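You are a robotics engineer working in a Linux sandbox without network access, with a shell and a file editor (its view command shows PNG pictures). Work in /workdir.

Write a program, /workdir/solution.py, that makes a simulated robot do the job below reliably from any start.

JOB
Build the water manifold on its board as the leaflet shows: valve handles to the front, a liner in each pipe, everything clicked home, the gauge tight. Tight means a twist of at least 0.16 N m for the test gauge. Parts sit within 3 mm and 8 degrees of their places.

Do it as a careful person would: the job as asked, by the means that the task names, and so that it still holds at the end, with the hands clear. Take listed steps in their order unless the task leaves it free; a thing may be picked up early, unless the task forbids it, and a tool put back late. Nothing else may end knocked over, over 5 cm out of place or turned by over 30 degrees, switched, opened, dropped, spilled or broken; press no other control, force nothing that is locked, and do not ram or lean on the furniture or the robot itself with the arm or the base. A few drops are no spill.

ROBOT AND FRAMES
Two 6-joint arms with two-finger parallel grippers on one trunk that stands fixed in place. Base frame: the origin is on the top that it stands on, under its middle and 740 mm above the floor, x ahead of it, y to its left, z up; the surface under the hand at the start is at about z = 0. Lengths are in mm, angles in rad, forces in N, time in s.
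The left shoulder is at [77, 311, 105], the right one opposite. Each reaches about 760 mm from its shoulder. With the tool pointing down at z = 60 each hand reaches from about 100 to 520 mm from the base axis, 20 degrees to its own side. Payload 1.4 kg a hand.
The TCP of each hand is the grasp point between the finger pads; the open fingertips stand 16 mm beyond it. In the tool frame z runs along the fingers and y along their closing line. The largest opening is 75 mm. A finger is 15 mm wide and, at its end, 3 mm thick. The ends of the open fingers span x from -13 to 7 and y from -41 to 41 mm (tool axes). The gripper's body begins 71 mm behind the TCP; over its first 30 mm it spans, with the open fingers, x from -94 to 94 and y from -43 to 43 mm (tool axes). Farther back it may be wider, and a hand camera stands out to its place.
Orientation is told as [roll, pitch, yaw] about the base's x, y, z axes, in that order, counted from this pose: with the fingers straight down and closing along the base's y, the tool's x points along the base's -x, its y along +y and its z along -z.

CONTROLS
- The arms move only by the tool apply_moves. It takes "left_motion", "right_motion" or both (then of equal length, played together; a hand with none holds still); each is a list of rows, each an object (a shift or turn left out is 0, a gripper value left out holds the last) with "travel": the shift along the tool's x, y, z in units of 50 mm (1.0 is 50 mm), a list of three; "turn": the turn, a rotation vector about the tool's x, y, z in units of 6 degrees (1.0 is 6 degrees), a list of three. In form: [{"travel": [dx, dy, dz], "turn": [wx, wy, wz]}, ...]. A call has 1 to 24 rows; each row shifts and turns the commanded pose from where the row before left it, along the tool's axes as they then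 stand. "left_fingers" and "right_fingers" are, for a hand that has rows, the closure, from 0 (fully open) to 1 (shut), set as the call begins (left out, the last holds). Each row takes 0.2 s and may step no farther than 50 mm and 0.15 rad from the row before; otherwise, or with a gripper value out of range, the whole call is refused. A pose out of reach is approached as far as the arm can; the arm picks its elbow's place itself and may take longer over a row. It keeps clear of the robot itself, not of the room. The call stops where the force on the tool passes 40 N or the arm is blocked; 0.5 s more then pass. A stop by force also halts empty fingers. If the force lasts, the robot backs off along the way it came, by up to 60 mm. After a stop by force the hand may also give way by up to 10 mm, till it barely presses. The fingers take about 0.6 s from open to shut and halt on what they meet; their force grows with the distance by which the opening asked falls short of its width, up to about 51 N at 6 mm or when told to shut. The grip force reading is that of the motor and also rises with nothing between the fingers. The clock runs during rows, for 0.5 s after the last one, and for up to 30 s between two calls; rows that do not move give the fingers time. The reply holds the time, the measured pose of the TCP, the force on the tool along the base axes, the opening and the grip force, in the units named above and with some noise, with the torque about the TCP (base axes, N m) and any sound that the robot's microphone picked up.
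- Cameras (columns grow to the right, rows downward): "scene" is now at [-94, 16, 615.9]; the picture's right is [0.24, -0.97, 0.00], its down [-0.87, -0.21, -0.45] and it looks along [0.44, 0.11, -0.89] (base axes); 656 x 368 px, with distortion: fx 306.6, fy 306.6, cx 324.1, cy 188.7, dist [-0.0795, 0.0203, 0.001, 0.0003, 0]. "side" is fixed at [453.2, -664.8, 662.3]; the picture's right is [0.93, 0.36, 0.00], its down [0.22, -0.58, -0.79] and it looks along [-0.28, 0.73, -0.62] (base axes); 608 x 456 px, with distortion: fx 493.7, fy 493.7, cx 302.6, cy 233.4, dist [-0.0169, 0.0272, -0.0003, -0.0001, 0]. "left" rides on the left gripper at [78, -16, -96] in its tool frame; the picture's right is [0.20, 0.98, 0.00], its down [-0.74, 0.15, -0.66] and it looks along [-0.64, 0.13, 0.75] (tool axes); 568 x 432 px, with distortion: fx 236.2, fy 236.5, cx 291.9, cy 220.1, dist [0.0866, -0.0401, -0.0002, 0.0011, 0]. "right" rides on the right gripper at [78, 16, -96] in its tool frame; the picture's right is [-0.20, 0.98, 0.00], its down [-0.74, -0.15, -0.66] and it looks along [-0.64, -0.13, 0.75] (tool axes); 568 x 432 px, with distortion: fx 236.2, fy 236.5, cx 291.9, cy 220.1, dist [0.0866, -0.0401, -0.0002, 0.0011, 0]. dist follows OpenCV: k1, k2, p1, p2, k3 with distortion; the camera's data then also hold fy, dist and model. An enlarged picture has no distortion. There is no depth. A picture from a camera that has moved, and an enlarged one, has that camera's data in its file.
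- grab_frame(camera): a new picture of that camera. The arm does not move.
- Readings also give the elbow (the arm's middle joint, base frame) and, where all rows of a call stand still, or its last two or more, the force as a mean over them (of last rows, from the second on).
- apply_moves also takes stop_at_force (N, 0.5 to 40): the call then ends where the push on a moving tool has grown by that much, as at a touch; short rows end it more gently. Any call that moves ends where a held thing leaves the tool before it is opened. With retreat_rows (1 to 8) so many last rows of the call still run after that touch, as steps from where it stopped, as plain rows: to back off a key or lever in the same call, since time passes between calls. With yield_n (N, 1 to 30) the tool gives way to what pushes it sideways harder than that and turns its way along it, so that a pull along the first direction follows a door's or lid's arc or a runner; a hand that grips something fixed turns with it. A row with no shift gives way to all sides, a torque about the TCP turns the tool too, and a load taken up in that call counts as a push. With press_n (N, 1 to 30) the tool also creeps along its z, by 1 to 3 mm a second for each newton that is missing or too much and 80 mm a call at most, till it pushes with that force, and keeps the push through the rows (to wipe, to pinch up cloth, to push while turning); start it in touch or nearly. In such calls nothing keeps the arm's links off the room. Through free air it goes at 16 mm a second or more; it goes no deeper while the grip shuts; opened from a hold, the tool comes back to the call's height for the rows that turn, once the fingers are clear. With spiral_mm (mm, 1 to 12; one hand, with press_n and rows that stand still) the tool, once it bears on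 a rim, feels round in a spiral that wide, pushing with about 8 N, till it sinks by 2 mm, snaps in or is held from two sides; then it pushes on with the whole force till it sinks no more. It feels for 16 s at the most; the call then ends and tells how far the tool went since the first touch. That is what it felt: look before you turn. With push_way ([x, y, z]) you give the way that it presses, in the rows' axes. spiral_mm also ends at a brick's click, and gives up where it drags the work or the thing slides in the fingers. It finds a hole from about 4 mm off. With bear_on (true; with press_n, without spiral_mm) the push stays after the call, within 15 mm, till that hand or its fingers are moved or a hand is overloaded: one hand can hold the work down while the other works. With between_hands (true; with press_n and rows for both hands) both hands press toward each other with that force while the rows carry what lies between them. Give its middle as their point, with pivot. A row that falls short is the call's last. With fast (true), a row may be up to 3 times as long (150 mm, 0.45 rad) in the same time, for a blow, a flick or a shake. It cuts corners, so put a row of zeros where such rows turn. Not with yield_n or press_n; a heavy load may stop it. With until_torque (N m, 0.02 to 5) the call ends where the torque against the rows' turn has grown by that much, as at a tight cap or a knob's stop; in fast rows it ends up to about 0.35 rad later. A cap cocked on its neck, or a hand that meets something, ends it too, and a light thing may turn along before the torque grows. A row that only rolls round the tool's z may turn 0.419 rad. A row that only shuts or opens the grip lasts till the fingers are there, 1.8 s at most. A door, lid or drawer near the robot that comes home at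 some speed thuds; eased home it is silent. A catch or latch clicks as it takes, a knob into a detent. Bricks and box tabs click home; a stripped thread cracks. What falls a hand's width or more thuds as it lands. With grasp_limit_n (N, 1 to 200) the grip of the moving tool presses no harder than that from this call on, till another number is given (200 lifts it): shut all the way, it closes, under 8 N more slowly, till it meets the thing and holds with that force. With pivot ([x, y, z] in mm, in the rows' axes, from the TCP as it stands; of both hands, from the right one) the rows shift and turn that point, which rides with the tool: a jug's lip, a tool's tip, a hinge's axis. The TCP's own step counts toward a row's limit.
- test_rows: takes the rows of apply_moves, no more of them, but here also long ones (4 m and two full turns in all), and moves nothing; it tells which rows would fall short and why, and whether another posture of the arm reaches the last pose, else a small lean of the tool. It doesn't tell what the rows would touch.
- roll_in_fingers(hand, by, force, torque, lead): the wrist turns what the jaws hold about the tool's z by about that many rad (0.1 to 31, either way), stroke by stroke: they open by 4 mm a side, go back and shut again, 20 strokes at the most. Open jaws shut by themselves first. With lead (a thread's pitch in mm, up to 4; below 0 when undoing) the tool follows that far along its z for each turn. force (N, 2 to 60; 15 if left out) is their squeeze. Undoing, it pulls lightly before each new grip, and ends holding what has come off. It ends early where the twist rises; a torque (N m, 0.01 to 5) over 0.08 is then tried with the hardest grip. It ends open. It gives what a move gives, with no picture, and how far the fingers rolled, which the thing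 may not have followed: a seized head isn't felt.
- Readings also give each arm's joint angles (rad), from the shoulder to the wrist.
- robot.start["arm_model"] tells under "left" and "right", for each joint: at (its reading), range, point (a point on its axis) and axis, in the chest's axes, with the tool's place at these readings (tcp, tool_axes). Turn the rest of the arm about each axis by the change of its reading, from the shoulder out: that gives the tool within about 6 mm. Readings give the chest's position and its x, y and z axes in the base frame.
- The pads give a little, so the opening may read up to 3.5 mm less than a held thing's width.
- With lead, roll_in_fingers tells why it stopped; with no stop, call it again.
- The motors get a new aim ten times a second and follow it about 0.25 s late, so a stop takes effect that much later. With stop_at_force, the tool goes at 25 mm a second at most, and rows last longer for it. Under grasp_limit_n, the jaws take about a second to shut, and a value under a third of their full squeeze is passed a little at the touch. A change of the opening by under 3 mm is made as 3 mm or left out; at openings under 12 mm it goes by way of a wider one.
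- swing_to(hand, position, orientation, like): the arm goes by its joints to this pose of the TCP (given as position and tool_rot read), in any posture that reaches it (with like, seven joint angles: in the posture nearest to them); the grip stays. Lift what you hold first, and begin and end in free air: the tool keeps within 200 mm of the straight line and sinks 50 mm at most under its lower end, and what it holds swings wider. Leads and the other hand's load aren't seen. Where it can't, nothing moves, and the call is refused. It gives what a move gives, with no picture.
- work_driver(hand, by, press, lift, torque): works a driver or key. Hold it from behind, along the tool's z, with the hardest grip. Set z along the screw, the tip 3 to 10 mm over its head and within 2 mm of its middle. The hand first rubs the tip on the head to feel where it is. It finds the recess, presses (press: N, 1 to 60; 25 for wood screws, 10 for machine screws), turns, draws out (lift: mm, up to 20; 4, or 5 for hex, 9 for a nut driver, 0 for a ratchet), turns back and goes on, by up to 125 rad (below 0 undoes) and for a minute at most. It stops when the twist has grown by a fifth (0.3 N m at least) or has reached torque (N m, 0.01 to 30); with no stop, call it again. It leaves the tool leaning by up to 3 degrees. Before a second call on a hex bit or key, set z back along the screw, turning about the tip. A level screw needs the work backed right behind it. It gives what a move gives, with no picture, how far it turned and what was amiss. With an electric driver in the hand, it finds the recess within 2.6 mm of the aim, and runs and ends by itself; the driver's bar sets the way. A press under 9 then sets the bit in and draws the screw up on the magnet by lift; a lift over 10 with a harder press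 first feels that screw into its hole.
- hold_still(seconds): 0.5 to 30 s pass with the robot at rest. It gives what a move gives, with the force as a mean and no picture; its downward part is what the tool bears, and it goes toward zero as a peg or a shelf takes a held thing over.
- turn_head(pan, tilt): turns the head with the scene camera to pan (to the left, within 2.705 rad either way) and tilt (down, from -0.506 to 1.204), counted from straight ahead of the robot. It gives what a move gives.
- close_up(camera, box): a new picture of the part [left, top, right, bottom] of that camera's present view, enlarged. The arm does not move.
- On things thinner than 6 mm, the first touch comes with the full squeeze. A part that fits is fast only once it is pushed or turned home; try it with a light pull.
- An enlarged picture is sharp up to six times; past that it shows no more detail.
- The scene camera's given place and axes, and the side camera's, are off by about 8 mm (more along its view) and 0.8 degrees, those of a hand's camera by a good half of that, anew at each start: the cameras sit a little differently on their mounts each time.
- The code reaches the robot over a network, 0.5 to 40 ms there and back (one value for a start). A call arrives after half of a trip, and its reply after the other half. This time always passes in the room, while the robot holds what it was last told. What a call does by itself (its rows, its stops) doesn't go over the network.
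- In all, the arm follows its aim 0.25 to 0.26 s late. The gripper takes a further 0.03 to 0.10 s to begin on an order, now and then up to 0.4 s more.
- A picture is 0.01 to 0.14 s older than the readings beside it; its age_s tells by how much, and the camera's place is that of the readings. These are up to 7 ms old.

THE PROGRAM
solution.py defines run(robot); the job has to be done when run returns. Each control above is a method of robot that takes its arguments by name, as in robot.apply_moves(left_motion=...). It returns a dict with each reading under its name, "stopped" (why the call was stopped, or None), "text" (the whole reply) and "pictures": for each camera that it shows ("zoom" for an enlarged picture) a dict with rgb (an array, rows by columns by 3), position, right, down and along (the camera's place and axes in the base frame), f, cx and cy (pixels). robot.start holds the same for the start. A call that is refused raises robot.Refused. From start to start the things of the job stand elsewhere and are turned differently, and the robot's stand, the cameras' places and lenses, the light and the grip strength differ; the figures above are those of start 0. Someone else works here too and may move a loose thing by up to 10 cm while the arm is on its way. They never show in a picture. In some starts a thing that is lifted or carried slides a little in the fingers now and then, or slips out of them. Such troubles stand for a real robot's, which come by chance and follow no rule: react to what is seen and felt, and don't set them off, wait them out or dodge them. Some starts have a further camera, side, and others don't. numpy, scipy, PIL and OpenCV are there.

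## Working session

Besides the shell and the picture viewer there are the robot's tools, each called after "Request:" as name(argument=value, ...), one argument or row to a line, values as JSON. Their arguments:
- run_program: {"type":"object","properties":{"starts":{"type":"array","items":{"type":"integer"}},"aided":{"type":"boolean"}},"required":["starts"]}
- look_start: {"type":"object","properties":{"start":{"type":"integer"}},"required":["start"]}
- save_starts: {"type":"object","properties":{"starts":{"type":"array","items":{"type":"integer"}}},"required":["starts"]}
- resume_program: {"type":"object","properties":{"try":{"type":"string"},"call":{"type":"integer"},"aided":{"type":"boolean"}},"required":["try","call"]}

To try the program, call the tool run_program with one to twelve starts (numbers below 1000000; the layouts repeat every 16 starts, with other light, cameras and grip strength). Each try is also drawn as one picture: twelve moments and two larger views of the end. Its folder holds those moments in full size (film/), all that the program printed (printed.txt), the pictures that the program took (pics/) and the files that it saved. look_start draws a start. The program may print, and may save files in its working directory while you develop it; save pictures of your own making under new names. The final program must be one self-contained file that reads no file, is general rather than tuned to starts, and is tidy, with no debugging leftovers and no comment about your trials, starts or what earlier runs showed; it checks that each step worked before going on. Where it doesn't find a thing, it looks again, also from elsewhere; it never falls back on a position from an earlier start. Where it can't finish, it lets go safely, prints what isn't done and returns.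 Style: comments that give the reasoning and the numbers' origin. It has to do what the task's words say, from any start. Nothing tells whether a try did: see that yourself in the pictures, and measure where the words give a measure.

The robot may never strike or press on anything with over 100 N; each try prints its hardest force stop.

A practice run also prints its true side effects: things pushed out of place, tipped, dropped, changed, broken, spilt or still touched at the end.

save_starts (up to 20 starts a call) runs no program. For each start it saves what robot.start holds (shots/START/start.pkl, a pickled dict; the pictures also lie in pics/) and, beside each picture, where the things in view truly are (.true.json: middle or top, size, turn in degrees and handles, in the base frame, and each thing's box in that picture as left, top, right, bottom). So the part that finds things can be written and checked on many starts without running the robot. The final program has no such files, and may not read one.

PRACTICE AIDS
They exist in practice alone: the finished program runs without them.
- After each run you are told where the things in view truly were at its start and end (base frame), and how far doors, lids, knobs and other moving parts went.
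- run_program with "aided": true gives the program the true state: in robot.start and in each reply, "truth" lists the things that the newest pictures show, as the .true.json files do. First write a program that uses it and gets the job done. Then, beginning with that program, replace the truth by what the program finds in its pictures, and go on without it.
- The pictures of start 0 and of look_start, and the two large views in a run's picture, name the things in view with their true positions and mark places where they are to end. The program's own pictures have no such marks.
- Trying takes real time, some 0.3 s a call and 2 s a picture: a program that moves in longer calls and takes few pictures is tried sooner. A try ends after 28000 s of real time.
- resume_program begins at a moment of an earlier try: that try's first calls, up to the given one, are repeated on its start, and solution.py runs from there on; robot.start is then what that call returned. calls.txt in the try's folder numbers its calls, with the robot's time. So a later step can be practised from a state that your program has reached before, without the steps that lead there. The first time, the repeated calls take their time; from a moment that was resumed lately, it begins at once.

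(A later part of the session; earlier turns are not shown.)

```bash
cd /workdir && cat src/c_kin.py src/d_see.py
```

```text
# ---------------------------------------------------------------------------------------------
# Kinematics. Link lengths and ranges are those of robot.start['arm_model'].
# ---------------------------------------------------------------------------------------------

SIDE = {'left': -1, 'right': 1}
JOINT_LOW = np.array([-2.583, -1.536, 0.035, -1.536, 0.035, -2.059])
JOINT_HIGH = np.array([3.019, 2.059, 3.054, 1.536, 3.107, 2.059])
WRIST_TO_TCP = spin(1, np.pi / 2) @ shift(44, 0, 166.3)
FOREARM, FOREARM_BEND = np.hypot(245, 60), np.arctan2(60, 245)
FINGERS_DOWN = spin(1, np.pi)
STIFFNESS = np.array([80e3, 80e3, 80e3, 10e3, 10e3, 10e3])     # N mm per rad, measured by pressing


def arm_base(hand):
    return shift(60, -300 * SIDE[hand])


def links(hand, q):
    """The frames of the six links and of the tool, for one posture or a stack of them."""
    side = SIDE[hand]
    turret = arm_base(hand) @ spin(2, side * q[..., 0])
    upper = turret @ shift(20, 0, 105) @ spin(1, q[..., 1])
    fore = upper @ shift(0, 0, 264) @ spin(1, q[..., 2] - np.pi / 2)
    wrist = fore @ shift(245, 0, 60) @ spin(1, q[..., 3])
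    fork = wrist @ shift(74) @ spin(2, side * (np.pi / 2 - q[..., 4]))
    flange = fork @ spin(0, side * q[..., 5])
    return turret, upper, fore, wrist, fork, flange, flange @ WRIST_TO_TCP


def tool_pose(hand, q):
    return links(hand, q)[-1]


def jacobian(hand, q, point=np.zeros(3)):
    """How the tool moves and turns at a point for each joint: six twists, as columns."""
    side, frames = SIDE[hand], links(hand, q)[:6]
    axes = np.stack([sign * pose[..., :3, axis] for pose, axis, sign
                     in zip(frames, (2, 1, 1, 1, 2, 0), (side, 1, 1, 1, -side, side))], -1)
    levers = point[..., None] - np.stack([pose[..., :3, 3] for pose in frames], -1)
    return np.concatenate([np.cross(axes, levers, axis=-2), axes], -2)


def give(hand, q, force):
    """How far beyond a posture the joints must be aimed for the TCP to exert a force."""
    return force @ jacobian(hand, q, tool_pose(hand, q)[..., :3, 3])[..., :3, :] / STIFFNESS


def posture(hand, pose):
    """The joint angles for a tool pose or a stack of them, elbow up; NaN beyond the arm's length."""
    side = SIDE[hand]
    flange = inverse(arm_base(hand)) @ pose @ inverse(WRIST_TO_TCP)
    x, y, z = np.moveaxis(flange[..., :3, 3], -1, 0)
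    yaw = np.arctan2(y, x)
    rot = spin(2, -yaw) @ flange
    dip = np.arctan2(-rot[..., 2, 0], rot[..., 0, 0])
    dip = wrap(dip - np.pi / 2) + np.pi / 2
    out, up = np.hypot(x, y) - 20 - 74 * np.cos(dip), z - 105 + 74 * np.sin(dip)
    cosine = (out ** 2 + up ** 2 - 264 ** 2 - FOREARM ** 2) / (2 * 264 * FOREARM)
    bend = np.arccos(np.where(abs(cosine) <= 1, cosine, np.nan))
    shoulder = np.arctan2(out, up) - np.arctan2(FOREARM * np.sin(bend), 264 + FOREARM * cosine)
    elbow = bend + FOREARM_BEND
    return np.stack([side * yaw, shoulder, elbow, dip + np.pi / 2 - shoulder - elbow,
                     np.pi / 2 - side * np.arcsin(np.clip(rot[..., 1, 0], -1, 1)),
                     side * np.arctan2(-rot[..., 1, 2], rot[..., 1, 1])], -1)


def joint_room(q):
    """How far a posture is from the nearest joint limit or from the stretched elbow."""
    room = np.minimum(np.minimum(q - JOINT_LOW, JOINT_HIGH - q).min(-1), (q[..., 2] - FOREARM_BEND) / 3)
    return np.nan_to_num(room, nan=-1.0)


def weight_torques(hand, q):
    """The joints' load (N m) from about 1 kg each at the elbow, the wrist and the palm."""
    frames, twists = links(hand, q), jacobian(hand, q)
    torques = np.zeros(q.shape)
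    for joints, pose in ((2, frames[2]), (3, frames[3]), (6, frames[6] @ shift(-44, 0, -100))):
        rise = twists[..., 2, :] + twists[..., 3, :] * pose[..., 1, 3:] - twists[..., 4, :] * pose[..., 0, 3:]
        torques[..., :joints] -= 0.01 * rise[..., :joints]
    return torques


def read_posture(reply, hand):
    """The posture from the tool's reading, which has finer steps than the joints' own."""
    roll, pitch, yaw = reply[hand + '_tool_rot']
    pose = shift(*reply[hand + '_position']) @ spin(2, yaw) @ spin(1, pitch) @ spin(0, roll) @ FINGERS_DOWN
    fine, coarse = posture(hand, pose), np.delete(reply[hand + '_joint angles'], 2)
    return fine if np.all(abs(fine - coarse) < 0.02) else coarse


# ---------------------------------------------------------------------------------------------
# Pictures
# ---------------------------------------------------------------------------------------------

class Lens:
    def __init__(self, picture):
        self.focal = np.array([picture['f'], picture.get('fy', picture['f'])])
        self.centre = np.array([picture['cx'], picture['cy']])
        self.bend = np.array(picture.get('dist', np.zeros(5)), float)
        self.size = np.array(picture['rgb'].shape[1::-1])

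    def pixels(self, points):
        """Where points given in the camera's axes show, by OpenCV's lens model."""
        depth = np.maximum(points[..., 2], 5.0)
        a, b = points[..., 0] / depth, points[..., 1] / depth
        k1, k2, p1, p2, k3 = self.bend
        if k1:
            rr = np.minimum(a * a + b * b, 2.6)     # the polynomial folds back beyond the corners
            radial = 1 + rr * (k1 + rr * (k2 + rr * k3))
            a, b = (a * radial + 2 * p1 * a * b + p2 * (rr + 2 * a * a),
                    b * radial + 2 * p2 * a * b + p1 * (rr + 2 * b * b))
        return np.stack([a, b], -1) * self.focal + self.centre

    def shows(self, points, border=4):
        pixels = self.pixels(points)
        return (points[..., 2] > 20) & np.all((pixels > border) & (pixels < self.size - 1 - border), -1)


class View(Lens):
    """A picture, and the maps that the models are matched against."""
    TURNS = 8   # edge directions told apart

    def __init__(self, camera, picture, table_colour):
        super().__init__(picture)
        self.camera = camera
        self.rgb = cv2.GaussianBlur(picture['rgb'].astype(np.float32), (0, 0), 0.7) / np.float32(table_colour)
        self.maps = {}      # in whole hundredths, to save memory

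    def look_up(self, maps, layer, pixels):
        """Values of a stack of maps at these pixels; nothing outside the picture."""
        u, v = np.rint(pixels[..., 0]).astype(int), np.rint(pixels[..., 1]).astype(int)
        inside = (u >= 0) & (v >= 0) & (u < self.size[0]) & (v < self.size[1])
        return maps[layer, v * inside, u * inside] * (inside * np.float32(0.01))

    def colour_maps(self, blur):
        """For each colour, how well the pixels fit its ranges."""
        if 'colour' not in self.maps:
            hue, saturation, value = cv2.split(cv2.cvtColor(self.rgb, cv2.COLOR_RGB2HSV))
            hue[hue > 300] -= 360
            self.maps['colour'] = [
                np.uint8(100 * within(saturation, saturations, 0.08) * within(value, values, 0.15)
                         * (within(hue, hues, 4) if hues else 1)) for hues, saturations, values in COLOURS.values()]
        if ('colour', blur) not in self.maps:
            self.maps['colour', blur] = np.array([cv2.GaussianBlur(m, (0, 0), blur / 2) for m in self.maps['colour']])
        return self.maps['colour', blur]

    def colour_distance(self, colour, pixels):
        """How far these pixels are from a patch of a colour with a sharp outline."""
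        if ('distance', colour) not in self.maps:
            there = (self.colour_maps(2)[colour] > 50) & (self.edge_maps(2).max(0) > 30)
            self.maps['distance', colour] = cv2.distanceTransform(np.uint8(~there), cv2.DIST_L2, 3)
        return 100 * self.look_up(self.maps['distance', colour][None], 0, pixels)

    def edge_maps(self, blur):
        """For each direction, the nearness to an edge, less what clutter there gives by chance."""
        if 'edge' not in self.maps:
            # On this scale an edge is about as strong in a shadow as in the light.
            tone = cv2.GaussianBlur(100 * np.log(self.rgb + np.float32(0.5)), (0, 0), 0.7)
            du, dv = (cv2.Sobel(tone, cv2.CV_32F, *order) for order in ((1, 0), (0, 1)))
            channel = (du * du + dv * dv).argmax(2)[..., None]
            du, dv = (np.take_along_axis(d, channel, 2)[..., 0] for d in (du, dv))
            found = cv2.Canny((8 * du).astype(np.int16), (8 * dv).astype(np.int16), 70, 130, L2gradient=True) > 0
            turn = np.arctan2(dv, du) * self.TURNS / np.pi
            self.maps['edge'] = [np.uint8(~found | (abs((turn - i + 4) % self.TURNS - 4) > 0.9)) for i in range(self.TURNS)]
        if ('edge', blur) not in self.maps:
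            distances = [cv2.distanceTransform(m, cv2.DIST_L2, 3) for m in self.maps['edge']]
            near = [100 * np.exp(-0.5 * (np.minimum(d, 5 * blur) / blur) ** 2) for d in distances]
            self.maps['edge', blur] = np.rint([m - 0.7 * cv2.blur(m, (int(8 * blur) | 1,) * 2) for m in near]).astype(np.int8)
        return self.maps['edge', blur]

    def score(self, pixels, normals, spots, colours, blur):
        """How well edge samples and colour spots lie, for each of a stack of guesses."""
        blur = 2 ** int(np.clip(round(np.log2(blur)), 0, 4))
        turn = np.rint(np.arctan2(normals[..., 1], normals[..., 0]) * self.TURNS / np.pi).astype(int) % self.TURNS
        total = self.look_up(self.edge_maps(blur), turn, pixels).sum(-1) / max(1, pixels.shape[-2])
        if len(colours):
            total = total + 0.5 * self.look_up(self.colour_maps(blur), colours, spots).mean(-1)
        return total

    def edges_across(self, pixels, normals, reach):
        """Offsets and strengths of the three best edges across each sample, within reach."""
        steps = np.arange(-np.ceil(reach) - 2, np.ceil(reach) + 2.1, 0.5)
        across = pixels[:, None] + steps[:, None] * normals[:, None]
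        profile = 0
        for aside in (-1.2, 0, 1.2):
            at = (across + aside * normals[:, None, ::-1] * [1, -1]).astype(np.float32)
            profile = profile + cv2.remap(self.rgb, at, None, cv2.INTER_LINEAR, borderMode=cv2.BORDER_REPLICATE) / 3
        # Plain values place an edge without bias; its strength is taken against the local level.
        slope = length(profile[:, 4:] - profile[:, :-4])
        level = 0.5 + profile.mean((1, 2))[:, None]
        slope *= 100 / level
        before, here, after = slope[:, :-2], slope[:, 1:-1], slope[:, 2:]
        strength = np.where((here > before) & (here >= after) & (here > 4.5), here, 0)
        offset = steps[3:-3] + 0.25 * (before - after) / np.minimum(before - 2 * here + after, -1e-6)
        best = np.argsort(-strength, axis=1)[:, :3]
        return np.take_along_axis(offset, best, 1), np.take_along_axis(strength, best, 1)


def within(values, limits, soft):
    return np.clip(np.minimum(values - limits[0], limits[1] - values) / soft + 1, 0, 1)


class Samples:
    """What should show of some things in a view, and how it moves with the filter's errors."""

    def __init__(self, world, view, names, state):
        frames = world.frames(state)
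        camera, camera_moves = frames[view.camera + ' camera']
        to_camera, eye = inverse(camera), camera[:3, 3]
        points, directions, tags, owners = [], [], [], []
        for i, name in enumerate(names):
            pose = frames[name][0]
            edges, spots = world.things[name].shape.seen_from((inverse(pose) @ camera)[:3, 3])
            points.append(carry(pose, np.vstack([edges[:, :3], spots[:, :3]])))
            directions.append(np.vstack([edges[:, 3:6] @ pose[:3, :3].T, 0 * spots[:, :3]]))
            tags.append(np.r_[edges[:, 6] + 1000 * i, -1 - spots[:, 3]])
            owners.append(np.full(len(tags[-1]), i))
        points, directions, tags, owners = (np.concatenate(a) for a in (points, directions, tags, owners))
        self.possible = np.bincount(owners[tags >= 0], minlength=len(names))
        keep = np.flatnonzero(view.shows(carry(to_camera, points)))
        for name, shape, pose, grow in world.screens(frames, view.camera):
            other = keep[owners[keep] != (names.index(name) if name in names else -1)]
            hidden = shape.hides((inverse(pose) @ camera)[:3, 3], carry(inverse(pose), points[other]), grow)
            keep = np.setdiff1d(keep, other[hidden])
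        points, directions, tags, owners = points[keep], directions[keep], tags[keep].astype(int), owners[keep]

        local = carry(to_camera, points)
        pixels = view.pixels(local)
        slope = np.stack([(view.pixels(local + 0.01 * axis) - pixels) / 0.01 for axis in camera[:3, :3]], -1)
        per_twist = np.concatenate([slope, np.cross(points[:, None], slope)], -1)
        moves = np.zeros((len(points), 2, len(state)))
        for i, name in enumerate(names):
            moves[owners == i] = per_twist[owners == i] @ (frames[name][1] - camera_moves)
        along = (slope @ directions[..., None])[..., 0]
        scale = view.focal[0] / length(points - eye)
        edge, spot = (tags >= 0) & (length(along) > 0.15 * scale), tags < 0
        self.pixels, self.moves, self.scale = pixels[edge], moves[edge], scale[edge]
        self.normals = unit(along[edge])[:, ::-1] * [-1, 1]
        self.edge, self.owner = tags[edge], owners[edge]
        self.spots, self.spot_moves = pixels[spot], moves[spot]
        self.colours, self.spot_owner = -1 - tags[spot], owners[spot]


# ---------------------------------------------------------------------------------------------
# The world: one Kalman filter over the arms' errors, the cameras' mounts and the things' poses
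# ---------------------------------------------------------------------------------------------

class Thing:
    def __init__(self, shape, slot):
        self.shape, self.slot = shape, slot
        self.parent = None          # 'table', a hand or another thing; None while not found
        self.pose = np.eye(4)       # in the parent's frame


class World:
    # An arm's errors: per joint a fixed offset and a bending under the arm's weight (rad per N m),
    # the place of its foot, and per joint a rest that changes as the arm moves.
    OFFSET = np.array([0.03, 0.03, 0.03, 0.03, 0.03, 0.03])
    BENDING = np.array([0.0, 0.004, 0.007, 0.025, 0.025, 0.02])
    FOOT = np.array([7.0, 7.0, 7.0])
    DRIFT = np.array([0.007, 0.007, 0.007, 0.01, 0.01, 0.01])
    HAND_MOUNT = (4, 2.5, 4, 0.008, 0.008, 0.008)
    HEAD_MOUNT = (8, 8, 12, 0.014, 0.014, 0.014)

    def __init__(self):
        self.state, self.cover = np.zeros(0), np.zeros((0, 0))
        self.things, self.slots = {}, {}
        self.q, self.opening = {}, {}
        self.head = np.eye(4)
        self.random = np.random.default_rng(0)
        self.slots['scene camera'] = self.add_errors(self.HEAD_MOUNT)
        for hand, side in SIDE.items():
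            self.slots[hand] = self.add_errors(np.r_[self.OFFSET, self.BENDING, self.FOOT, self.DRIFT])
            self.slots[hand + ' camera'] = self.add_errors(self.HAND_MOUNT)
            for sign in (-1, 1):
                self.things[f'{hand} finger {sign}'] = Thing(finger_shape(sign), None)
< truncated 73 characters >2, link_shape((-40, 280), 38, (-10, 95))),
                            (3, link_shape((-35, 100), 38, (-35, 35))), (3, link_shape((42, 106), 32, (30, 100))),
                            (0, post_shape(52, 140)), (6, palm_shape()), (6, camera_shape(side))]
                     for hand, side in SIDE.items()}

    def add_errors(self, spread):
        n = len(self.state)
        self.state = np.r_[self.state, np.zeros(len(spread))]
        self.cover = np.pad(self.cover, (0, len(spread)))
        self.cover[n:, n:] = np.diag(np.square(spread))
        return slice(n, len(self.state))

    def add(self, name, shape):
        self.things[name] = Thing(shape, self.add_errors(np.zeros(6)))

    def put(self, name, parent, pose, spread):
        """Sets a thing anew, with the doubt along and about its own axes."""
        thing = self.things[name]
        thing.parent, thing.pose = parent, pose
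        self.state[thing.slot] = self.cover[thing.slot] = self.cover[:, thing.slot] = 0
        self.doubt(thing.slot, spread)

    def doubt(self, slot, spread):
        self.cover[slot, slot] += np.diag(np.square(spread))

    def age(self):
        """Picture after picture repeats the models' errors, so the filter must not grow ever surer."""
        for name, thing in self.things.items():
            if thing.slot and name != 'board':
                self.doubt(thing.slot, (0.3, 0.3, 0, 0, 0, 0.002) if thing.parent == 'table' else (0.05, 0.05, 0.05, 0, 0, 0))

    def note(self, reply):
        """Takes in the arms' readings. The drift is forgotten over about half a radian of travel."""
        for hand in SIDE:
            q = read_posture(reply, hand)
            travel = length(q - self.q.get(hand, q))
            if hand not in self.q or self.has_moved(hand, q):
                self.q[hand] = q
                keep, drift = np.exp(-travel / 0.5), slice(self.slots[hand].stop - 6, self.slots[hand].stop)
                self.state[drift] *= keep
                self.cover[drift] *= keep
                self.cover[:, drift] *= keep
                self.doubt(drift, self.DRIFT * np.sqrt(1 - keep ** 2))
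            self.opening[hand] = reply[hand + '_gripper_width']
            for sign in (-1, 1):
                finger = self.things[f'{hand} finger {sign}']
                finger.parent, finger.pose = hand, shift(y=sign * self.opening[hand] / 2)

    def has_moved(self, hand, q):
        """Whether a reading differs from the last by more than its last digits."""
        step = as_six(inverse(tool_pose(hand, self.q[hand])) @ tool_pose(hand, q))
        return length(step[:3]) > 0.25 or length(step[3:]) > 0.003

    def error_map(self, hand, q):
        """True less read joint angles, per unit of each of the arm's errors."""
        moves = jacobian(hand, q, tool_pose(hand, q)[..., :3, 3]) * np.repeat([1, 300], 3)[:, None]
        back = np.swapaxes(moves, -1, -2)
        # The damping keeps the foot's share finite where the arm is stretched out.
        foot = back @ np.linalg.inv(moves @ back + 15 ** 2 * np.eye(6))[..., :3]
        each = np.eye(6) + 0 * moves
        return np.concatenate([each, each * weight_torques(hand, q)[..., None], foot, each], -1)

    def true_posture(self, hand, q=None):
        q = self.q[hand] if q is None else q
        return q + self.error_map(hand, q) @ self.state[self.slots[hand]]

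    def read_for(self, hand, true):
        """The reading at which the arm truly has this posture."""
        q = true
        for _ in range(2):
            q = q + true - self.true_posture(hand, q)
        return q

    def frames(self, state=None):
        """For each hand, camera and found thing: its pose, and its twist per unit of each error."""
        state = self.state if state is None else state
        frames = {'table': (np.eye(4), np.zeros((6, len(state))))}

        def hang(name, parent, pose, slot):
            pose, moves = frames[parent][0] @ pose, frames[parent][1].copy()
            if slot:
                pose = pose @ nudge(state[slot])
                moves[:, slot] += twist_map(pose)
            frames[name] = pose, moves

        hang('scene camera', 'table', self.head, self.slots['scene camera'])
        for hand, side in SIDE.items():
            errors = self.error_map(hand, self.q[hand])
            q = self.q[hand] + errors @ state[self.slots[hand]]
            frames[hand] = tool_pose(hand, q), np.zeros((6, len(state)))
            frames[hand][1][:, self.slots[hand]] = jacobian(hand, q) @ errors
            mount = shift(78, 16.3 * side, -96.3) @ spin(2, 0.2044 * side) @ spin(1, -0.7152) @ spin(2, np.pi / 2)
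            hang(hand + ' camera', hand, mount, self.slots[hand + ' camera'])
        waiting = [name for name, thing in self.things.items() if thing.parent]
        for name in waiting:
            thing = self.things[name]
            if thing.parent in frames:
                hang(name, thing.parent, thing.pose, thing.slot)
            elif thing.parent in waiting:
                waiting.append(name)
        return frames

    def pose(self, name):
        return self.frames()[name][0]

    def skin(self, name):
        return self.things[name].shape.skin(16)

    def spread(self, name, other, point):
        """Standard deviations of one frame against another, at a point, in base axes."""
        frames = self.frames()
        moves = twist_map(shift(*-point)) @ (frames[name][1] - frames[other][1])
        return np.sqrt(np.maximum(np.diag(moves @ self.cover @ moves.T), 0))

    def screens(self, frames, camera=None):
        """All that may hide something from a camera: name, shape, pose and a margin for its outline."""
        for name, thing in self.things.items():
            if name in frames:
                yield name, thing.shape, frames[name][0], -0.15 if thing.slot else 0.7
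        for hand in SIDE:
            poses = links(hand, self.true_posture(hand))
            for link, shape in self.body[hand][:-1 if hand == camera else None]:
                yield hand, shape, poses[link], 2.0

    def root(self):
        """A matrix whose columns are independent errors of one standard deviation each."""
        scale = np.sqrt(np.maximum(np.diag(self.cover), 1e-18))
        values, vectors = np.linalg.eigh(self.cover / np.outer(scale, scale))
        keep = values > 1e-9
        return scale[:, None] * vectors[:, keep] * np.sqrt(values[keep])

    def rough_fit(self, view, samples, root):
        """Searches the errors that move the picture most, by breeding the best guesses."""
        few = self.random.permutation(len(samples.pixels))[:160]
        some = self.random.permutation(len(samples.spots))[:70]
        moves, spot_moves = samples.moves[few] @ root, samples.spot_moves[some] @ root
        values, vectors = np.linalg.eigh(np.tensordot(moves, moves, ((0, 1), (0, 1))) / len(few))
        largest = np.flatnonzero(values > 0.5)[::-1][:8]
        ways, sway = vectors.T[largest], np.sqrt(values[largest])
        if not len(sway) or sway[0] < 1.5:
            return np.zeros(root.shape[1])
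        moves, spot_moves = moves @ ways.T, spot_moves @ ways.T
        blur = np.clip(sway[0] / 3, 2, 12)
        guesses = 1.3 * self.random.normal(size=(2500, len(sway)))
        guesses[0] = 0
        while True:
            score = view.score(samples.pixels[few] + np.tensordot(guesses, moves, (1, 2)), samples.normals[few],
                               samples.spots[some] + np.tensordot(guesses, spot_moves, (1, 2)), samples.colours[some], blur)
            best = guesses[np.argsort(0.004 * np.sum(guesses ** 2, 1) - score)[:40]]
            if blur < 1.2:
                return best[0] @ ways
            jitter = self.random.normal(size=(600, len(sway))) * np.minimum(0.6, 0.5 * blur / sway)
            guesses = np.vstack([best, np.tile(best, (15, 1)) + jitter])
            blur *= 0.75

    def fit(self, view, names):
        """Matches these things' edges in a view, without changing the filter."""
        root = self.root()
        samples = Samples(self, view, names, self.state)
        if len(samples.pixels) < 10:
            return Match(names)
        errors = self.rough_fit(view, samples, root)
        for reach in (5, 3.5, 2.5, 2):
            samples = Samples(self, view, names, self.state + root @ errors)
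            if len(samples.pixels) < 10:
                return Match(names)
            # Pixel noise plus the models' own error; samples of one edge share the latter.
            noise = np.hypot(0.35, 0.12 * samples.scale)
            shared = np.sqrt(np.maximum(1, np.bincount(samples.edge)[samples.edge] / 2))
            offsets, strengths = view.edges_across(samples.pixels, samples.normals, reach * max(1, noise.mean()))
            rows = np.einsum('ni,nij->nj', samples.normals, samples.moves) @ root
            step = np.zeros(len(errors))
            for width in np.array([1.2, 0.9, 0.7]) * reach:
                misses = (offsets - (rows @ step)[:, None]) / (width * noise[:, None])
                trust = np.minimum(strengths / 12, 1) / (1 + misses ** 2) ** 2
                pick = np.arange(len(trust)), trust.argmax(1)
                weights = trust[pick] / noise ** 2 / shared
                normal = rows.T @ (rows * weights[:, None]) + np.eye(len(errors))
                step = np.linalg.solve(normal, rows.T @ (weights * offsets[pick]) - errors)
            errors = errors + step
        match = Match(names)
        match.state, match.cover = self.state + root @ errors, root @ np.linalg.solve(normal, root.T)
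        match.strain = length(errors)
        misses = offsets[pick] - rows @ step
        hit = (strengths[pick] > 0) & (abs(misses) < 2.2 * noise)
        tint = view.look_up(view.colour_maps(1), samples.colours, samples.spots)
        for i, name in enumerate(names):
            edges, spots = samples.owner == i, samples.spot_owner == i
            match.shown[name] = edges.sum() / max(1, samples.possible[i])
            match.edges[name] = hit[edges].sum() / (edges.sum() + 2)
            match.colour[name] = (tint[spots].sum() + 0.5) / (spots.sum() + 1)
        match.samples, match.hit, match.misses = samples, hit, misses
        return match

    def accept(self, match):
        self.state, self.cover = match.state, match.cover

    def observe_height(self, name, point, height):
        """Takes in that this point of a thing lies so high."""
        row = (twist_map(shift(*-point)) @ self.frames()[name][1])[2]
        gain = self.cover @ row / (row @ self.cover @ row + 0.7 ** 2)
        self.state, self.cover = self.state + gain * (height - point[2]), self.cover - np.outer(gain, row @ self.cover)

    def scan(self, view, shape, places, turns, step, count):
        """The best few poses among turns at places `step` apart: by colour first, then by edges too."""
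        to_camera, centre = inverse(self.pose(view.camera + ' camera')), shape.middle()
        middles = carry(to_camera, places + carry(turns, centre[None]).mean(0))
        keep = np.zeros(len(places), bool)
        for colour in np.unique(shape.spots[:, 3]).astype(int):
            spots = shape.spots[shape.spots[:, 3] == colour, :3]
            if len(spots) > 0.2 * len(shape.spots):
                reach = (np.median(length(spots - centre)) + step) * view.focal[0] / middles[:, 2]
                keep |= view.colour_distance(colour, view.pixels(middles)) < reach
        places, outlines = places[keep & view.shows(middles)], {}
        poses, scores, top = [np.zeros((0, 4, 4))], [np.zeros(0)], 0
        for batch in np.array_split(turns, min(len(turns), len(turns) * len(places) // 40000 + 1)):
            guesses = (shift(*places.T)[:, None] @ batch).reshape(-1, 4, 4)
            local = to_camera @ guesses
            middles, eyes = carry(local, centre[None])[:, 0], inverse(local)[:, :3, 3]
            # Poses that are seen from about the same side and distance share one outline.
            kinds = np.rint(2.5 * unit(eyes)) @ [1, 8, 64] + 512 * np.rint(np.log2(length(middles)))
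            shown = view.shows(middles)
            for kind in np.unique(kinds[shown]):
                group = np.flatnonzero(shown & (kinds == kind))
                if kind not in outlines:
                    outlines[kind] = [self.random.permutation(rows) for rows in shape.seen_from(eyes[group].mean(0))]
                edges, spots = outlines[kind][0][:70], outlines[kind][1][:24]
                if len(spots) < 3:
                    continue
                blur = max(1, 0.5 * step * view.focal[0] / length(middles[group]).mean())
                colours = spots[:, 3].astype(int)
                tint = view.look_up(view.colour_maps(2), colours[:8], view.pixels(carry(local[group], spots[:8, :3])))
                group = group[tint.mean(1) > 0.25]
                for few, least in ((14, 0.25), (70, 0.3)):
                    pixels = view.pixels(carry(local[group], edges[:few, :3]))
                    along = view.pixels(carry(local[group], edges[:few, :3] + 0.1 * edges[:few, 3:6])) - pixels
                    score = view.score(pixels, along[..., ::-1] * [-1, 1],
                                       view.pixels(carry(local[group], spots[:few // 3, :3])), colours[:few // 3], blur)
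                    least = max(least, 0.5 * max(top, score.max(initial=0)))
                    group, score = group[score > least], score[score > least]
                top = max(top, score.max(initial=0))
                poses.append(guesses[group])
                scores.append(score)
        poses, scores, found = np.concatenate(poses), np.concatenate(scores), []
        middles = carry(poses, centre[None])[:, 0]
        while len(found) < count and np.any(scores > 0):
            best = scores.argmax()
            found.append((scores[best], poses[best]))
            along_x, _, along_z = np.sum(poses[:, :3, :3] * poses[best, :3, :3], 1).T
            scores[(along_z > 0.75) & (shape.is_round | (along_x > 0.25)) & (length(middles - middles[best]) < 3 * step)] = 0
        return found


class Match:
    """The outcome of a fit: for each thing the shares of it in view, of edges met and of right colour."""

    def __init__(self, names):
        self.shown, self.edges, self.colour = (dict.fromkeys(names, 0.0) for _ in range(3))
        self.state = self.cover = None
        self.strain = 0.0   # how far the fit moved the filter, in standard deviations

    def merit(self, name):
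        return self.edges[name] + 0.5 * self.colour[name] + 0.6 * self.shown[name] - 0.02 * self.strain

    def good(self, name):
        """Whether a thing that was searched for is there."""
        return self.shown[name] > 0.25 and self.edges[name] > 0.45 and self.colour[name] > 0.45

    def sound(self, name):
        """Whether a thing is where it was expected. In a shadow its edges may make up for its colour."""
        return self.shown[name] > 0.12 and self.edges[name] + 0.5 * min(self.colour[name], 0.55) > 0.72
```

```bash
cd /workdir && cat src/e_room.py src/f_rig.py
```

```text
# ---------------------------------------------------------------------------------------------
# Keeping clear of things
# ---------------------------------------------------------------------------------------------

class Room:
    """The height of all that stands on the table, as one arm has to keep clear of it."""
    CELL = 2.0
    CORNER = np.array([-560.0, -1000.0])
    WIDENINGS = np.array([0, 2, 4, 6, 10, 14, 20, 28])
    LOOSE_TOP = 66.0    # of the tallest loose thing, which someone may have put anywhere

    def __init__(self, world, hand, without=()):
        self.world, self.hand = world, hand
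        frames = world.frames()
        solids = [carry(frames[name][0], solid.corners) for name, thing in world.things.items()
                  if name in frames and name not in without and thing.parent != hand for solid in thing.shape.solids]
        for arm in SIDE:
            poses = links(arm, world.true_posture(arm))
            solids += [carry(poses[link], shape.corners()) for link, shape in world.body[arm]
                       if link == 0 or arm not in (hand, *without)]
        # The head's mast with its foot.
        solids += [56 * circle(12) + [0, 0, 70], np.array([(x, y, 900.0) for x in (-220, 25) for y in (-35, 35)])]
        heights = np.zeros((1000, 600), np.float32)
        for corners in sorted(solids, key=lambda c: c[:, 2].max()):
            outline = cv2.convexHull(np.int32((corners[:, :2] - self.CORNER) / self.CELL * 16))
            cv2.fillConvexPoly(heights, outline, float(corners[:, 2].max()), shift=4)
        # Beyond the job's own area there is the wall ahead, and higher furniture to the sides.
        x, y = (self.CORNER[i] + self.CELL * np.arange(n) for i, n in enumerate(heights.shape[::-1]))
        aside = abs(y - frames['board'][0][1, 3]) > 590
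        heights[aside] = np.maximum(heights[aside], 230)
        heights[:, x > 600] = 900
        layers = [heights]
        for more in np.diff(self.WIDENINGS):
            size = int(2 * more / self.CELL) + 1
            layers.append(cv2.dilate(layers[-1], cv2.getStructuringElement(cv2.MORPH_ELLIPSE, (size, size))))
        self.heights = np.stack(layers, -1).reshape(-1, len(layers))

    def cells(self, points):
        cell = np.clip(np.rint((points[..., :2] - self.CORNER) / self.CELL).astype(int), 0, [599, 999])
        return cell[..., 1] * 600 + cell[..., 0]

    def tops(self, points):
        return self.heights[self.cells(points), 0]

    def gaps(self, points, floor=0.0):
        """How far points are from anything, up to the last widening; below 0 inside it."""
        cell = self.cells(points)
        gaps = np.full(cell.shape, float(self.WIDENINGS[-1]))
        near = points[..., 2] < self.heights[cell, -1] + self.WIDENINGS[-1]
        gaps[near] = np.minimum(points[near][:, 2:] - self.heights[cell[near]], self.WIDENINGS + 1).max(-1)
        return np.minimum(gaps, points[..., 2] - floor)

    def clearance(self, q, opening, load=None, floor=0.0):
        """For each true posture, the least gap at the fingertips and that at all the rest.

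        The load is a held shape with its pose in the tool; it counts with the fingertips.
        """
        poses = links(self.hand, q)
        fingers = np.vstack([self.world.things[f'{self.hand} finger {sign}'].shape.skin(9)
                             + [0, sign * opening / 2, 0] for sign in (-1, 1)])
        tips = fingers[fingers[:, 2] > -16]
        if load:
            tips = np.vstack([tips, carry(load[1], load[0].skin(12))])
        rest = [carry(poses[6], fingers[fingers[:, 2] <= -16])]
        rest += [carry(poses[link], shape.skin(16 if link == 6 else 26))
                 for link, shape in self.world.body[self.hand] if link > 2]
        tips, rest = carry(poses[6], tips), np.concatenate(rest, 1)
        gaps = self.gaps(rest, floor).min(1)
        # The hand against its own upper arm, taken as a rod of 45 mm radius.
        own = carry(inverse(poses[1]), np.concatenate([tips[:, ::3], rest[:, ::3]], 1))
        own[..., 2] -= np.clip(own[..., 2], 0, 264)
        gaps = np.minimum(gaps, length(own).min(1) - 45)
        for link, shape in self.world.body[self.hand][:2]:
            points = carry(poses[link], shape.skin(26))
            away = length(points[..., :2] - arm_base(self.hand)[:2, 3]) > 95
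            gaps = np.minimum(gaps, self.gaps(points).min(1, where=away, initial=99))
        return self.gaps(tips, floor).min(1), gaps

    def route(self, start, goal, opening, load=None):
        """Postures that lead from start to goal in straight joint moves, or None.

        A moving arm strays by a centimetre or so, hence 18 mm of room, less only near the ends.
        """
        def gap(q):
            return np.minimum(*self.clearance(q, opening, load, self.LOOSE_TOP))

        ends = np.array([start, goal])
        end_points, end_gaps = tool_pose(self.hand, ends)[:, :3, 3], gap(ends)

        def free(a, b):
            q = np.linspace(a, b, int(abs(b - a).max() / 0.025) + 2)
            from_ends = length(tool_pose(self.hand, q)[:, None, :3, 3] - end_points)
            return np.all(gap(q) >= np.minimum(18, (end_gaps - 2.5 + 0.2 * from_ends).min(1)))

        if free(start, goal):
            return [goal]
        random = self.world.random
        for stray in (0.15, 0.3, 0.6):
            # Leaning the upper arm back and opening the elbow and the wrist all raise the hand.
            nodes = start + np.clip(random.uniform(-0.5, 1.5, (60, 1)), 0, 1) * (goal - start)
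            nodes += stray * (random.normal(size=(60, 6)) * 0.6 - np.array([0, 1, 0.5, 0.7, 0, 0]) * random.uniform(0, 2, (60, 1)))
            nodes = np.vstack([ends, nodes[(joint_room(nodes) > 0.05) & (abs(nodes[:, 4] - np.pi / 2) < 1.3) & (gap(nodes) >= 20)]])
            costs = length((nodes[:, None] - nodes) * [1, 1, 1, 0.6, 0.5, 0.3]) + 0.05
            checked = set()
            for _ in range(80):
                before = dijkstra(costs, indices=1, return_predecessors=True)[1]
                if before[0] < 0:
                    break
                path = [0]
                while path[-1] != 1:
                    path.append(before[path[-1]])
                for leg in zip(path, path[1:]):
                    if leg not in checked and not free(*nodes[list(leg)]):
                        costs[leg] = costs[leg[::-1]] = 0
                        break
                    checked.add(leg)
                else:
                    return list(nodes[path[1:]])
        return None



# ---------------------------------------------------------------------------------------------
# Driving the arms and the cameras
# ---------------------------------------------------------------------------------------------

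class Rig:
    """The robot's controls, in terms of joint postures, kept in step with the world."""
    # Raised above everything, and leaning out to the back, where the arm hides nothing.
    RAISED = np.array([-0.1, 1.3, 0.9, np.pi / 2, 0.0])
    PARKED = np.array([-2.25, 0.6, 0.7, 0.55, np.pi / 2, 0.0])
    AHEAD = np.array([0.0, 0.3, 0.9, 1.4, np.pi / 2, 0.0])      # which frees the view of the shoulder's side
    FRICTION = 0.0045   # rad by which a joint stays behind its aim, measured in slow sweeps

    def __init__(self, robot):
        self.robot, self.world = robot, World()
        self.reply = robot.start
        self.world.note(robot.start)
        self.aim = dict(self.world.q)                       # the posture each arm is told to have
        self.sag = {hand: np.zeros(6) for hand in SIDE}     # how far it stays from that, beyond friction
        self.weight = dict.fromkeys(SIDE, 0.0)              # of what it carries
        self.stopped = set()                                # the arms whose aim is only roughly known
        self.snaps = 0                                      # how often a part was heard to go home
        self.popped = False                                 # whether one was heard to come loose again
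        # Most of each first picture is the grey table, which gives the camera's white balance.
        # The lower part of a hand's picture shows the gripper.
        self.table_colour = {camera: np.median(picture['rgb'][:260 if camera in SIDE else None].reshape(-1, 3), 0)
                             for camera, picture in robot.start['pictures'].items()}
        self.lenses = {camera: Lens(picture) for camera, picture in robot.start['pictures'].items()}

    def call(self, control, **arguments):
        reply = getattr(self.robot, control)(**arguments)
        if 'left_position' in reply:
            self.reply = reply
            self.world.note(reply)
            heard = ' '.join(line for line in reply['text'].splitlines() if line.startswith('heard'))
            self.snaps += 'snap' in heard or 'click' in heard
            self.popped |= 'pop' in heard
            for name, thing in self.world.things.items():
                if thing.slot and thing.parent in SIDE and (
                        self.world.opening[thing.parent] < 6 or 'left the tool' in (reply['stopped'] or '')):
                    self.lose_aim(thing.parent)
                    self.weight[thing.parent], thing.parent = 0.0, None
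                    raise Slip(f'the {name} slipped out of the fingers')
        return reply

    def lose_aim(self, hand):
        """After a stop, the arm is aimed at about where it is."""
        self.aim[hand], self.sag[hand] = self.world.q[hand], np.zeros(6)
        self.stopped.add(hand)

    def find_aim(self, hand):
        """Rows count from the aim, so it has to be known exactly: a swing to the present pose sets it."""
        self.stopped.discard(hand)
        q, reply = self.world.q[hand], self.reply
        self.call('swing_to', hand=hand, position=list(reply[hand + '_position']),
                  orientation=list(reply[hand + '_tool_rot']), like=list(reply[hand + '_joint angles']))
        self.aim[hand], self.sag[hand] = q, np.zeros(6)

    def play(self, hand, postures, opening=None, **options):
        """Sends these postures as rows, split where a step is too long. Tells whether all ran."""
        if opening is not None:
            options[hand + '_fingers'] = float(np.clip(1 - opening / 75, 0, 1))
        rows, aims, last = [], [], self.aim[hand]
        for q in np.clip(postures, JOINT_LOW, JOINT_HIGH):
            step = as_six(inverse(tool_pose(hand, last)) @ tool_pose(hand, q))
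            parts = int(max(length(step[:3]) / 46, length(step[3:]) / 0.142)) + 1
            for aim in np.linspace(last, q, parts + 1)[1:]:
                step = as_six(inverse(tool_pose(hand, last)) @ tool_pose(hand, aim))
                rows.append({'travel': (step[:3] / 50).tolist(), 'turn': (step[3:] / (6 * DEG)).tolist()})
                aims.append(aim)
                last = aim
        for first in range(0, len(rows), 24):
            reply = self.call('apply_moves', **{hand + '_motion': rows[first:first + 24]}, **options)
            self.aim[hand] = aims[first:first + 24][-1]
            if reply['stopped']:
                self.lose_aim(hand)
                return False
            if 'out of reach' in reply['text']:
                self.stopped.add(hand)
        return True

    def leg(self, hand, a, b, pace):
        """Rows for a straight joint move that eases in and out, at most `pace` mm a row."""
        poses = tool_pose(hand, np.linspace(a, b, 12))
        steps = np.array([as_six(step) for step in inverse(poses[:-1]) @ poses[1:]])
        rate = 11 * max(length(steps[:, :3]).max() / pace, length(steps[:, 3:]).max() / 0.14)
        speeds = np.r_[0.4, np.ones(max(0, int(np.ceil(rate - 0.8)))), 0.4]
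        return list(a + np.outer(np.cumsum(speeds) / speeds.sum(), b - a))

    def glide(self, hand, postures, pace=44, opening=None):
        rows, last = [], self.aim[hand]
        for q in postures:
            rows += self.leg(hand, last, q, pace)
            last = q
        return self.play(hand, rows + [last], opening)

    def lead(self, hand, q, push=0.0):
        """The aim that holds a posture, with the load, and with a push straight down."""
        return q + self.sag[hand] + give(hand, self.world.true_posture(hand, q), (self.weight[hand] - push) * UP)

    def travel(self, hand, goal, opening=None, load=None):
        """Goes round all obstacles to a true posture."""
        world = self.world
        if hand in self.stopped:
            self.find_aim(hand)
        route = Room(world, hand).route(world.true_posture(hand), goal, opening or world.opening[hand], load)
        if route is None:
            raise Trouble(f'the {hand} arm has no free way')
        self.sag[hand] = np.clip(self.sag[hand], -0.015, 0.015)
        aims = [self.lead(hand, world.read_for(hand, q)) for q in route]
        if not self.glide(hand, aims, 32 if load else 44, None if load else opening):
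            raise Trouble(f'the {hand} arm was stopped on its way')

    def park(self, hand, stance=PARKED):
        if abs(self.aim[hand] - stance).max() > 0.1:
            if 'board' in self.world.frames():
                self.travel(hand, self.world.true_posture(hand, stance))
            else:
                self.glide(hand, [np.r_[yaw, self.RAISED] for yaw in (self.aim[hand][0], -1.9)] + [self.PARKED])

    def reach(self, hand, poses):
        true = posture(hand, poses)
        if np.isnan(true).any():
            raise Trouble(f'the {hand} arm does not reach there')
        return true

    def postures(self, hand, poses):
        """The readings at which the tool truly has these poses."""
        return self.world.read_for(hand, self.reach(hand, poses))

    def follow(self, hand, poses, push=0.0):
        """Takes the tool through true poses, each joint aimed ahead by its friction. Returns their lag."""
        path = self.postures(hand, poses)
        ways = path - np.vstack([self.world.q[hand]] * 3 + [path])[:-3]
        if not self.play(hand, self.lead(hand, path, push) + self.FRICTION * np.clip(ways / 0.004, -1, 1)):
            raise Trouble(f'the {hand} arm was stopped')
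        return path[-1] - self.world.q[hand]

    def steer(self, hand, pose, pace=15, free=True):
        """Moves the tool in a straight line. In free air, what it misses by is learned as sag."""
        before, start = self.world.q[hand], self.world.pose(hand)
        step = as_six(inverse(start) @ pose)
        n = int(max(length(step[:3]) / pace, length(step[3:]) / 0.1)) + 1
        shares = np.r_[np.arange(1, n), n - 0.3, n] / n if n > 1 else [1.0]
        lag = self.follow(hand, np.array([start @ nudge(step * share) for share in shares]))
        if free:
            self.sag[hand] += np.where(abs(self.world.q[hand] - before) > 0.005, 0.7, 0.3) * lag

    def servo(self, hand, pose, within, points=np.zeros((1, 3)), pace=15):
        """Steers until these points of the tool are so near their places sideways, and nearly so in height."""
        for _ in range(5):
            self.steer(hand, pose, pace)
            miss = carry(self.world.pose(hand), points) - carry(pose, points)
            if length(miss[:, :2]).max() < within and abs(miss[:, 2]).max() < 1 + within:
                break
        return miss

    def set_fingers(self, hand, opening, squeeze=200):
        self.play(hand, [self.aim[hand]], opening, grasp_limit_n=squeeze)
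        return self.world.opening[hand]

    def press(self, hand, pose, snaps):
        """Pushes down toward a pose in steps of 5 N till more snaps than so many are heard, and eases off."""
        q, push = self.postures(hand, pose), 0
        # The robot itself stops at a reading of 40 N, so the last steps are smaller.
        while self.snaps <= snaps and push < 60 and length(self.reply[hand + '_force']) < 38.5:
            step = 5 if length(self.reply[hand + '_force']) < 32 else 2
            push += step
            if not self.play(hand, [self.lead(hand, q, push - step / 2), self.lead(hand, q, push)]):
                return
        self.play(hand, [self.lead(hand, q, rest) for rest in np.linspace(push, 1.5, 5)[1:]])

    def view(self, camera, picture=None):
        """A new picture, or the given one, ready for matching."""
        picture = picture or self.call('grab_frame', camera=camera)['pictures'][camera]
        self.world.age()
        if camera == 'scene':
            axes, _, back = np.linalg.svd(np.array([picture['right'], picture['down'], picture['along']], float).T)
            self.world.head = shift(*picture['position'])
            self.world.head[:3, :3] = axes @ back
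        return View(camera, picture, self.table_colour[camera])

    def close_up(self, camera, points):
        """An enlarged picture of the part of a camera's view in which these points lie."""
        lens = self.lenses[camera]
        pixels = lens.pixels(carry(inverse(self.world.pose(camera + ' camera')), points))
        low, high = np.clip(pixels.min(0), 0, lens.size), np.clip(pixels.max(0), 0, lens.size)
        half = lens.size / 2 * np.clip(((high - low) / lens.size).max(), 1 / 6, 1)
        middle = np.clip((low + high) / 2, half, lens.size - half)
        reply = self.call('close_up', camera=camera, box=np.r_[middle - half, middle + half].tolist())
        self.world.age()
        return View(camera, reply['pictures']['zoom'], self.table_colour[camera])
```

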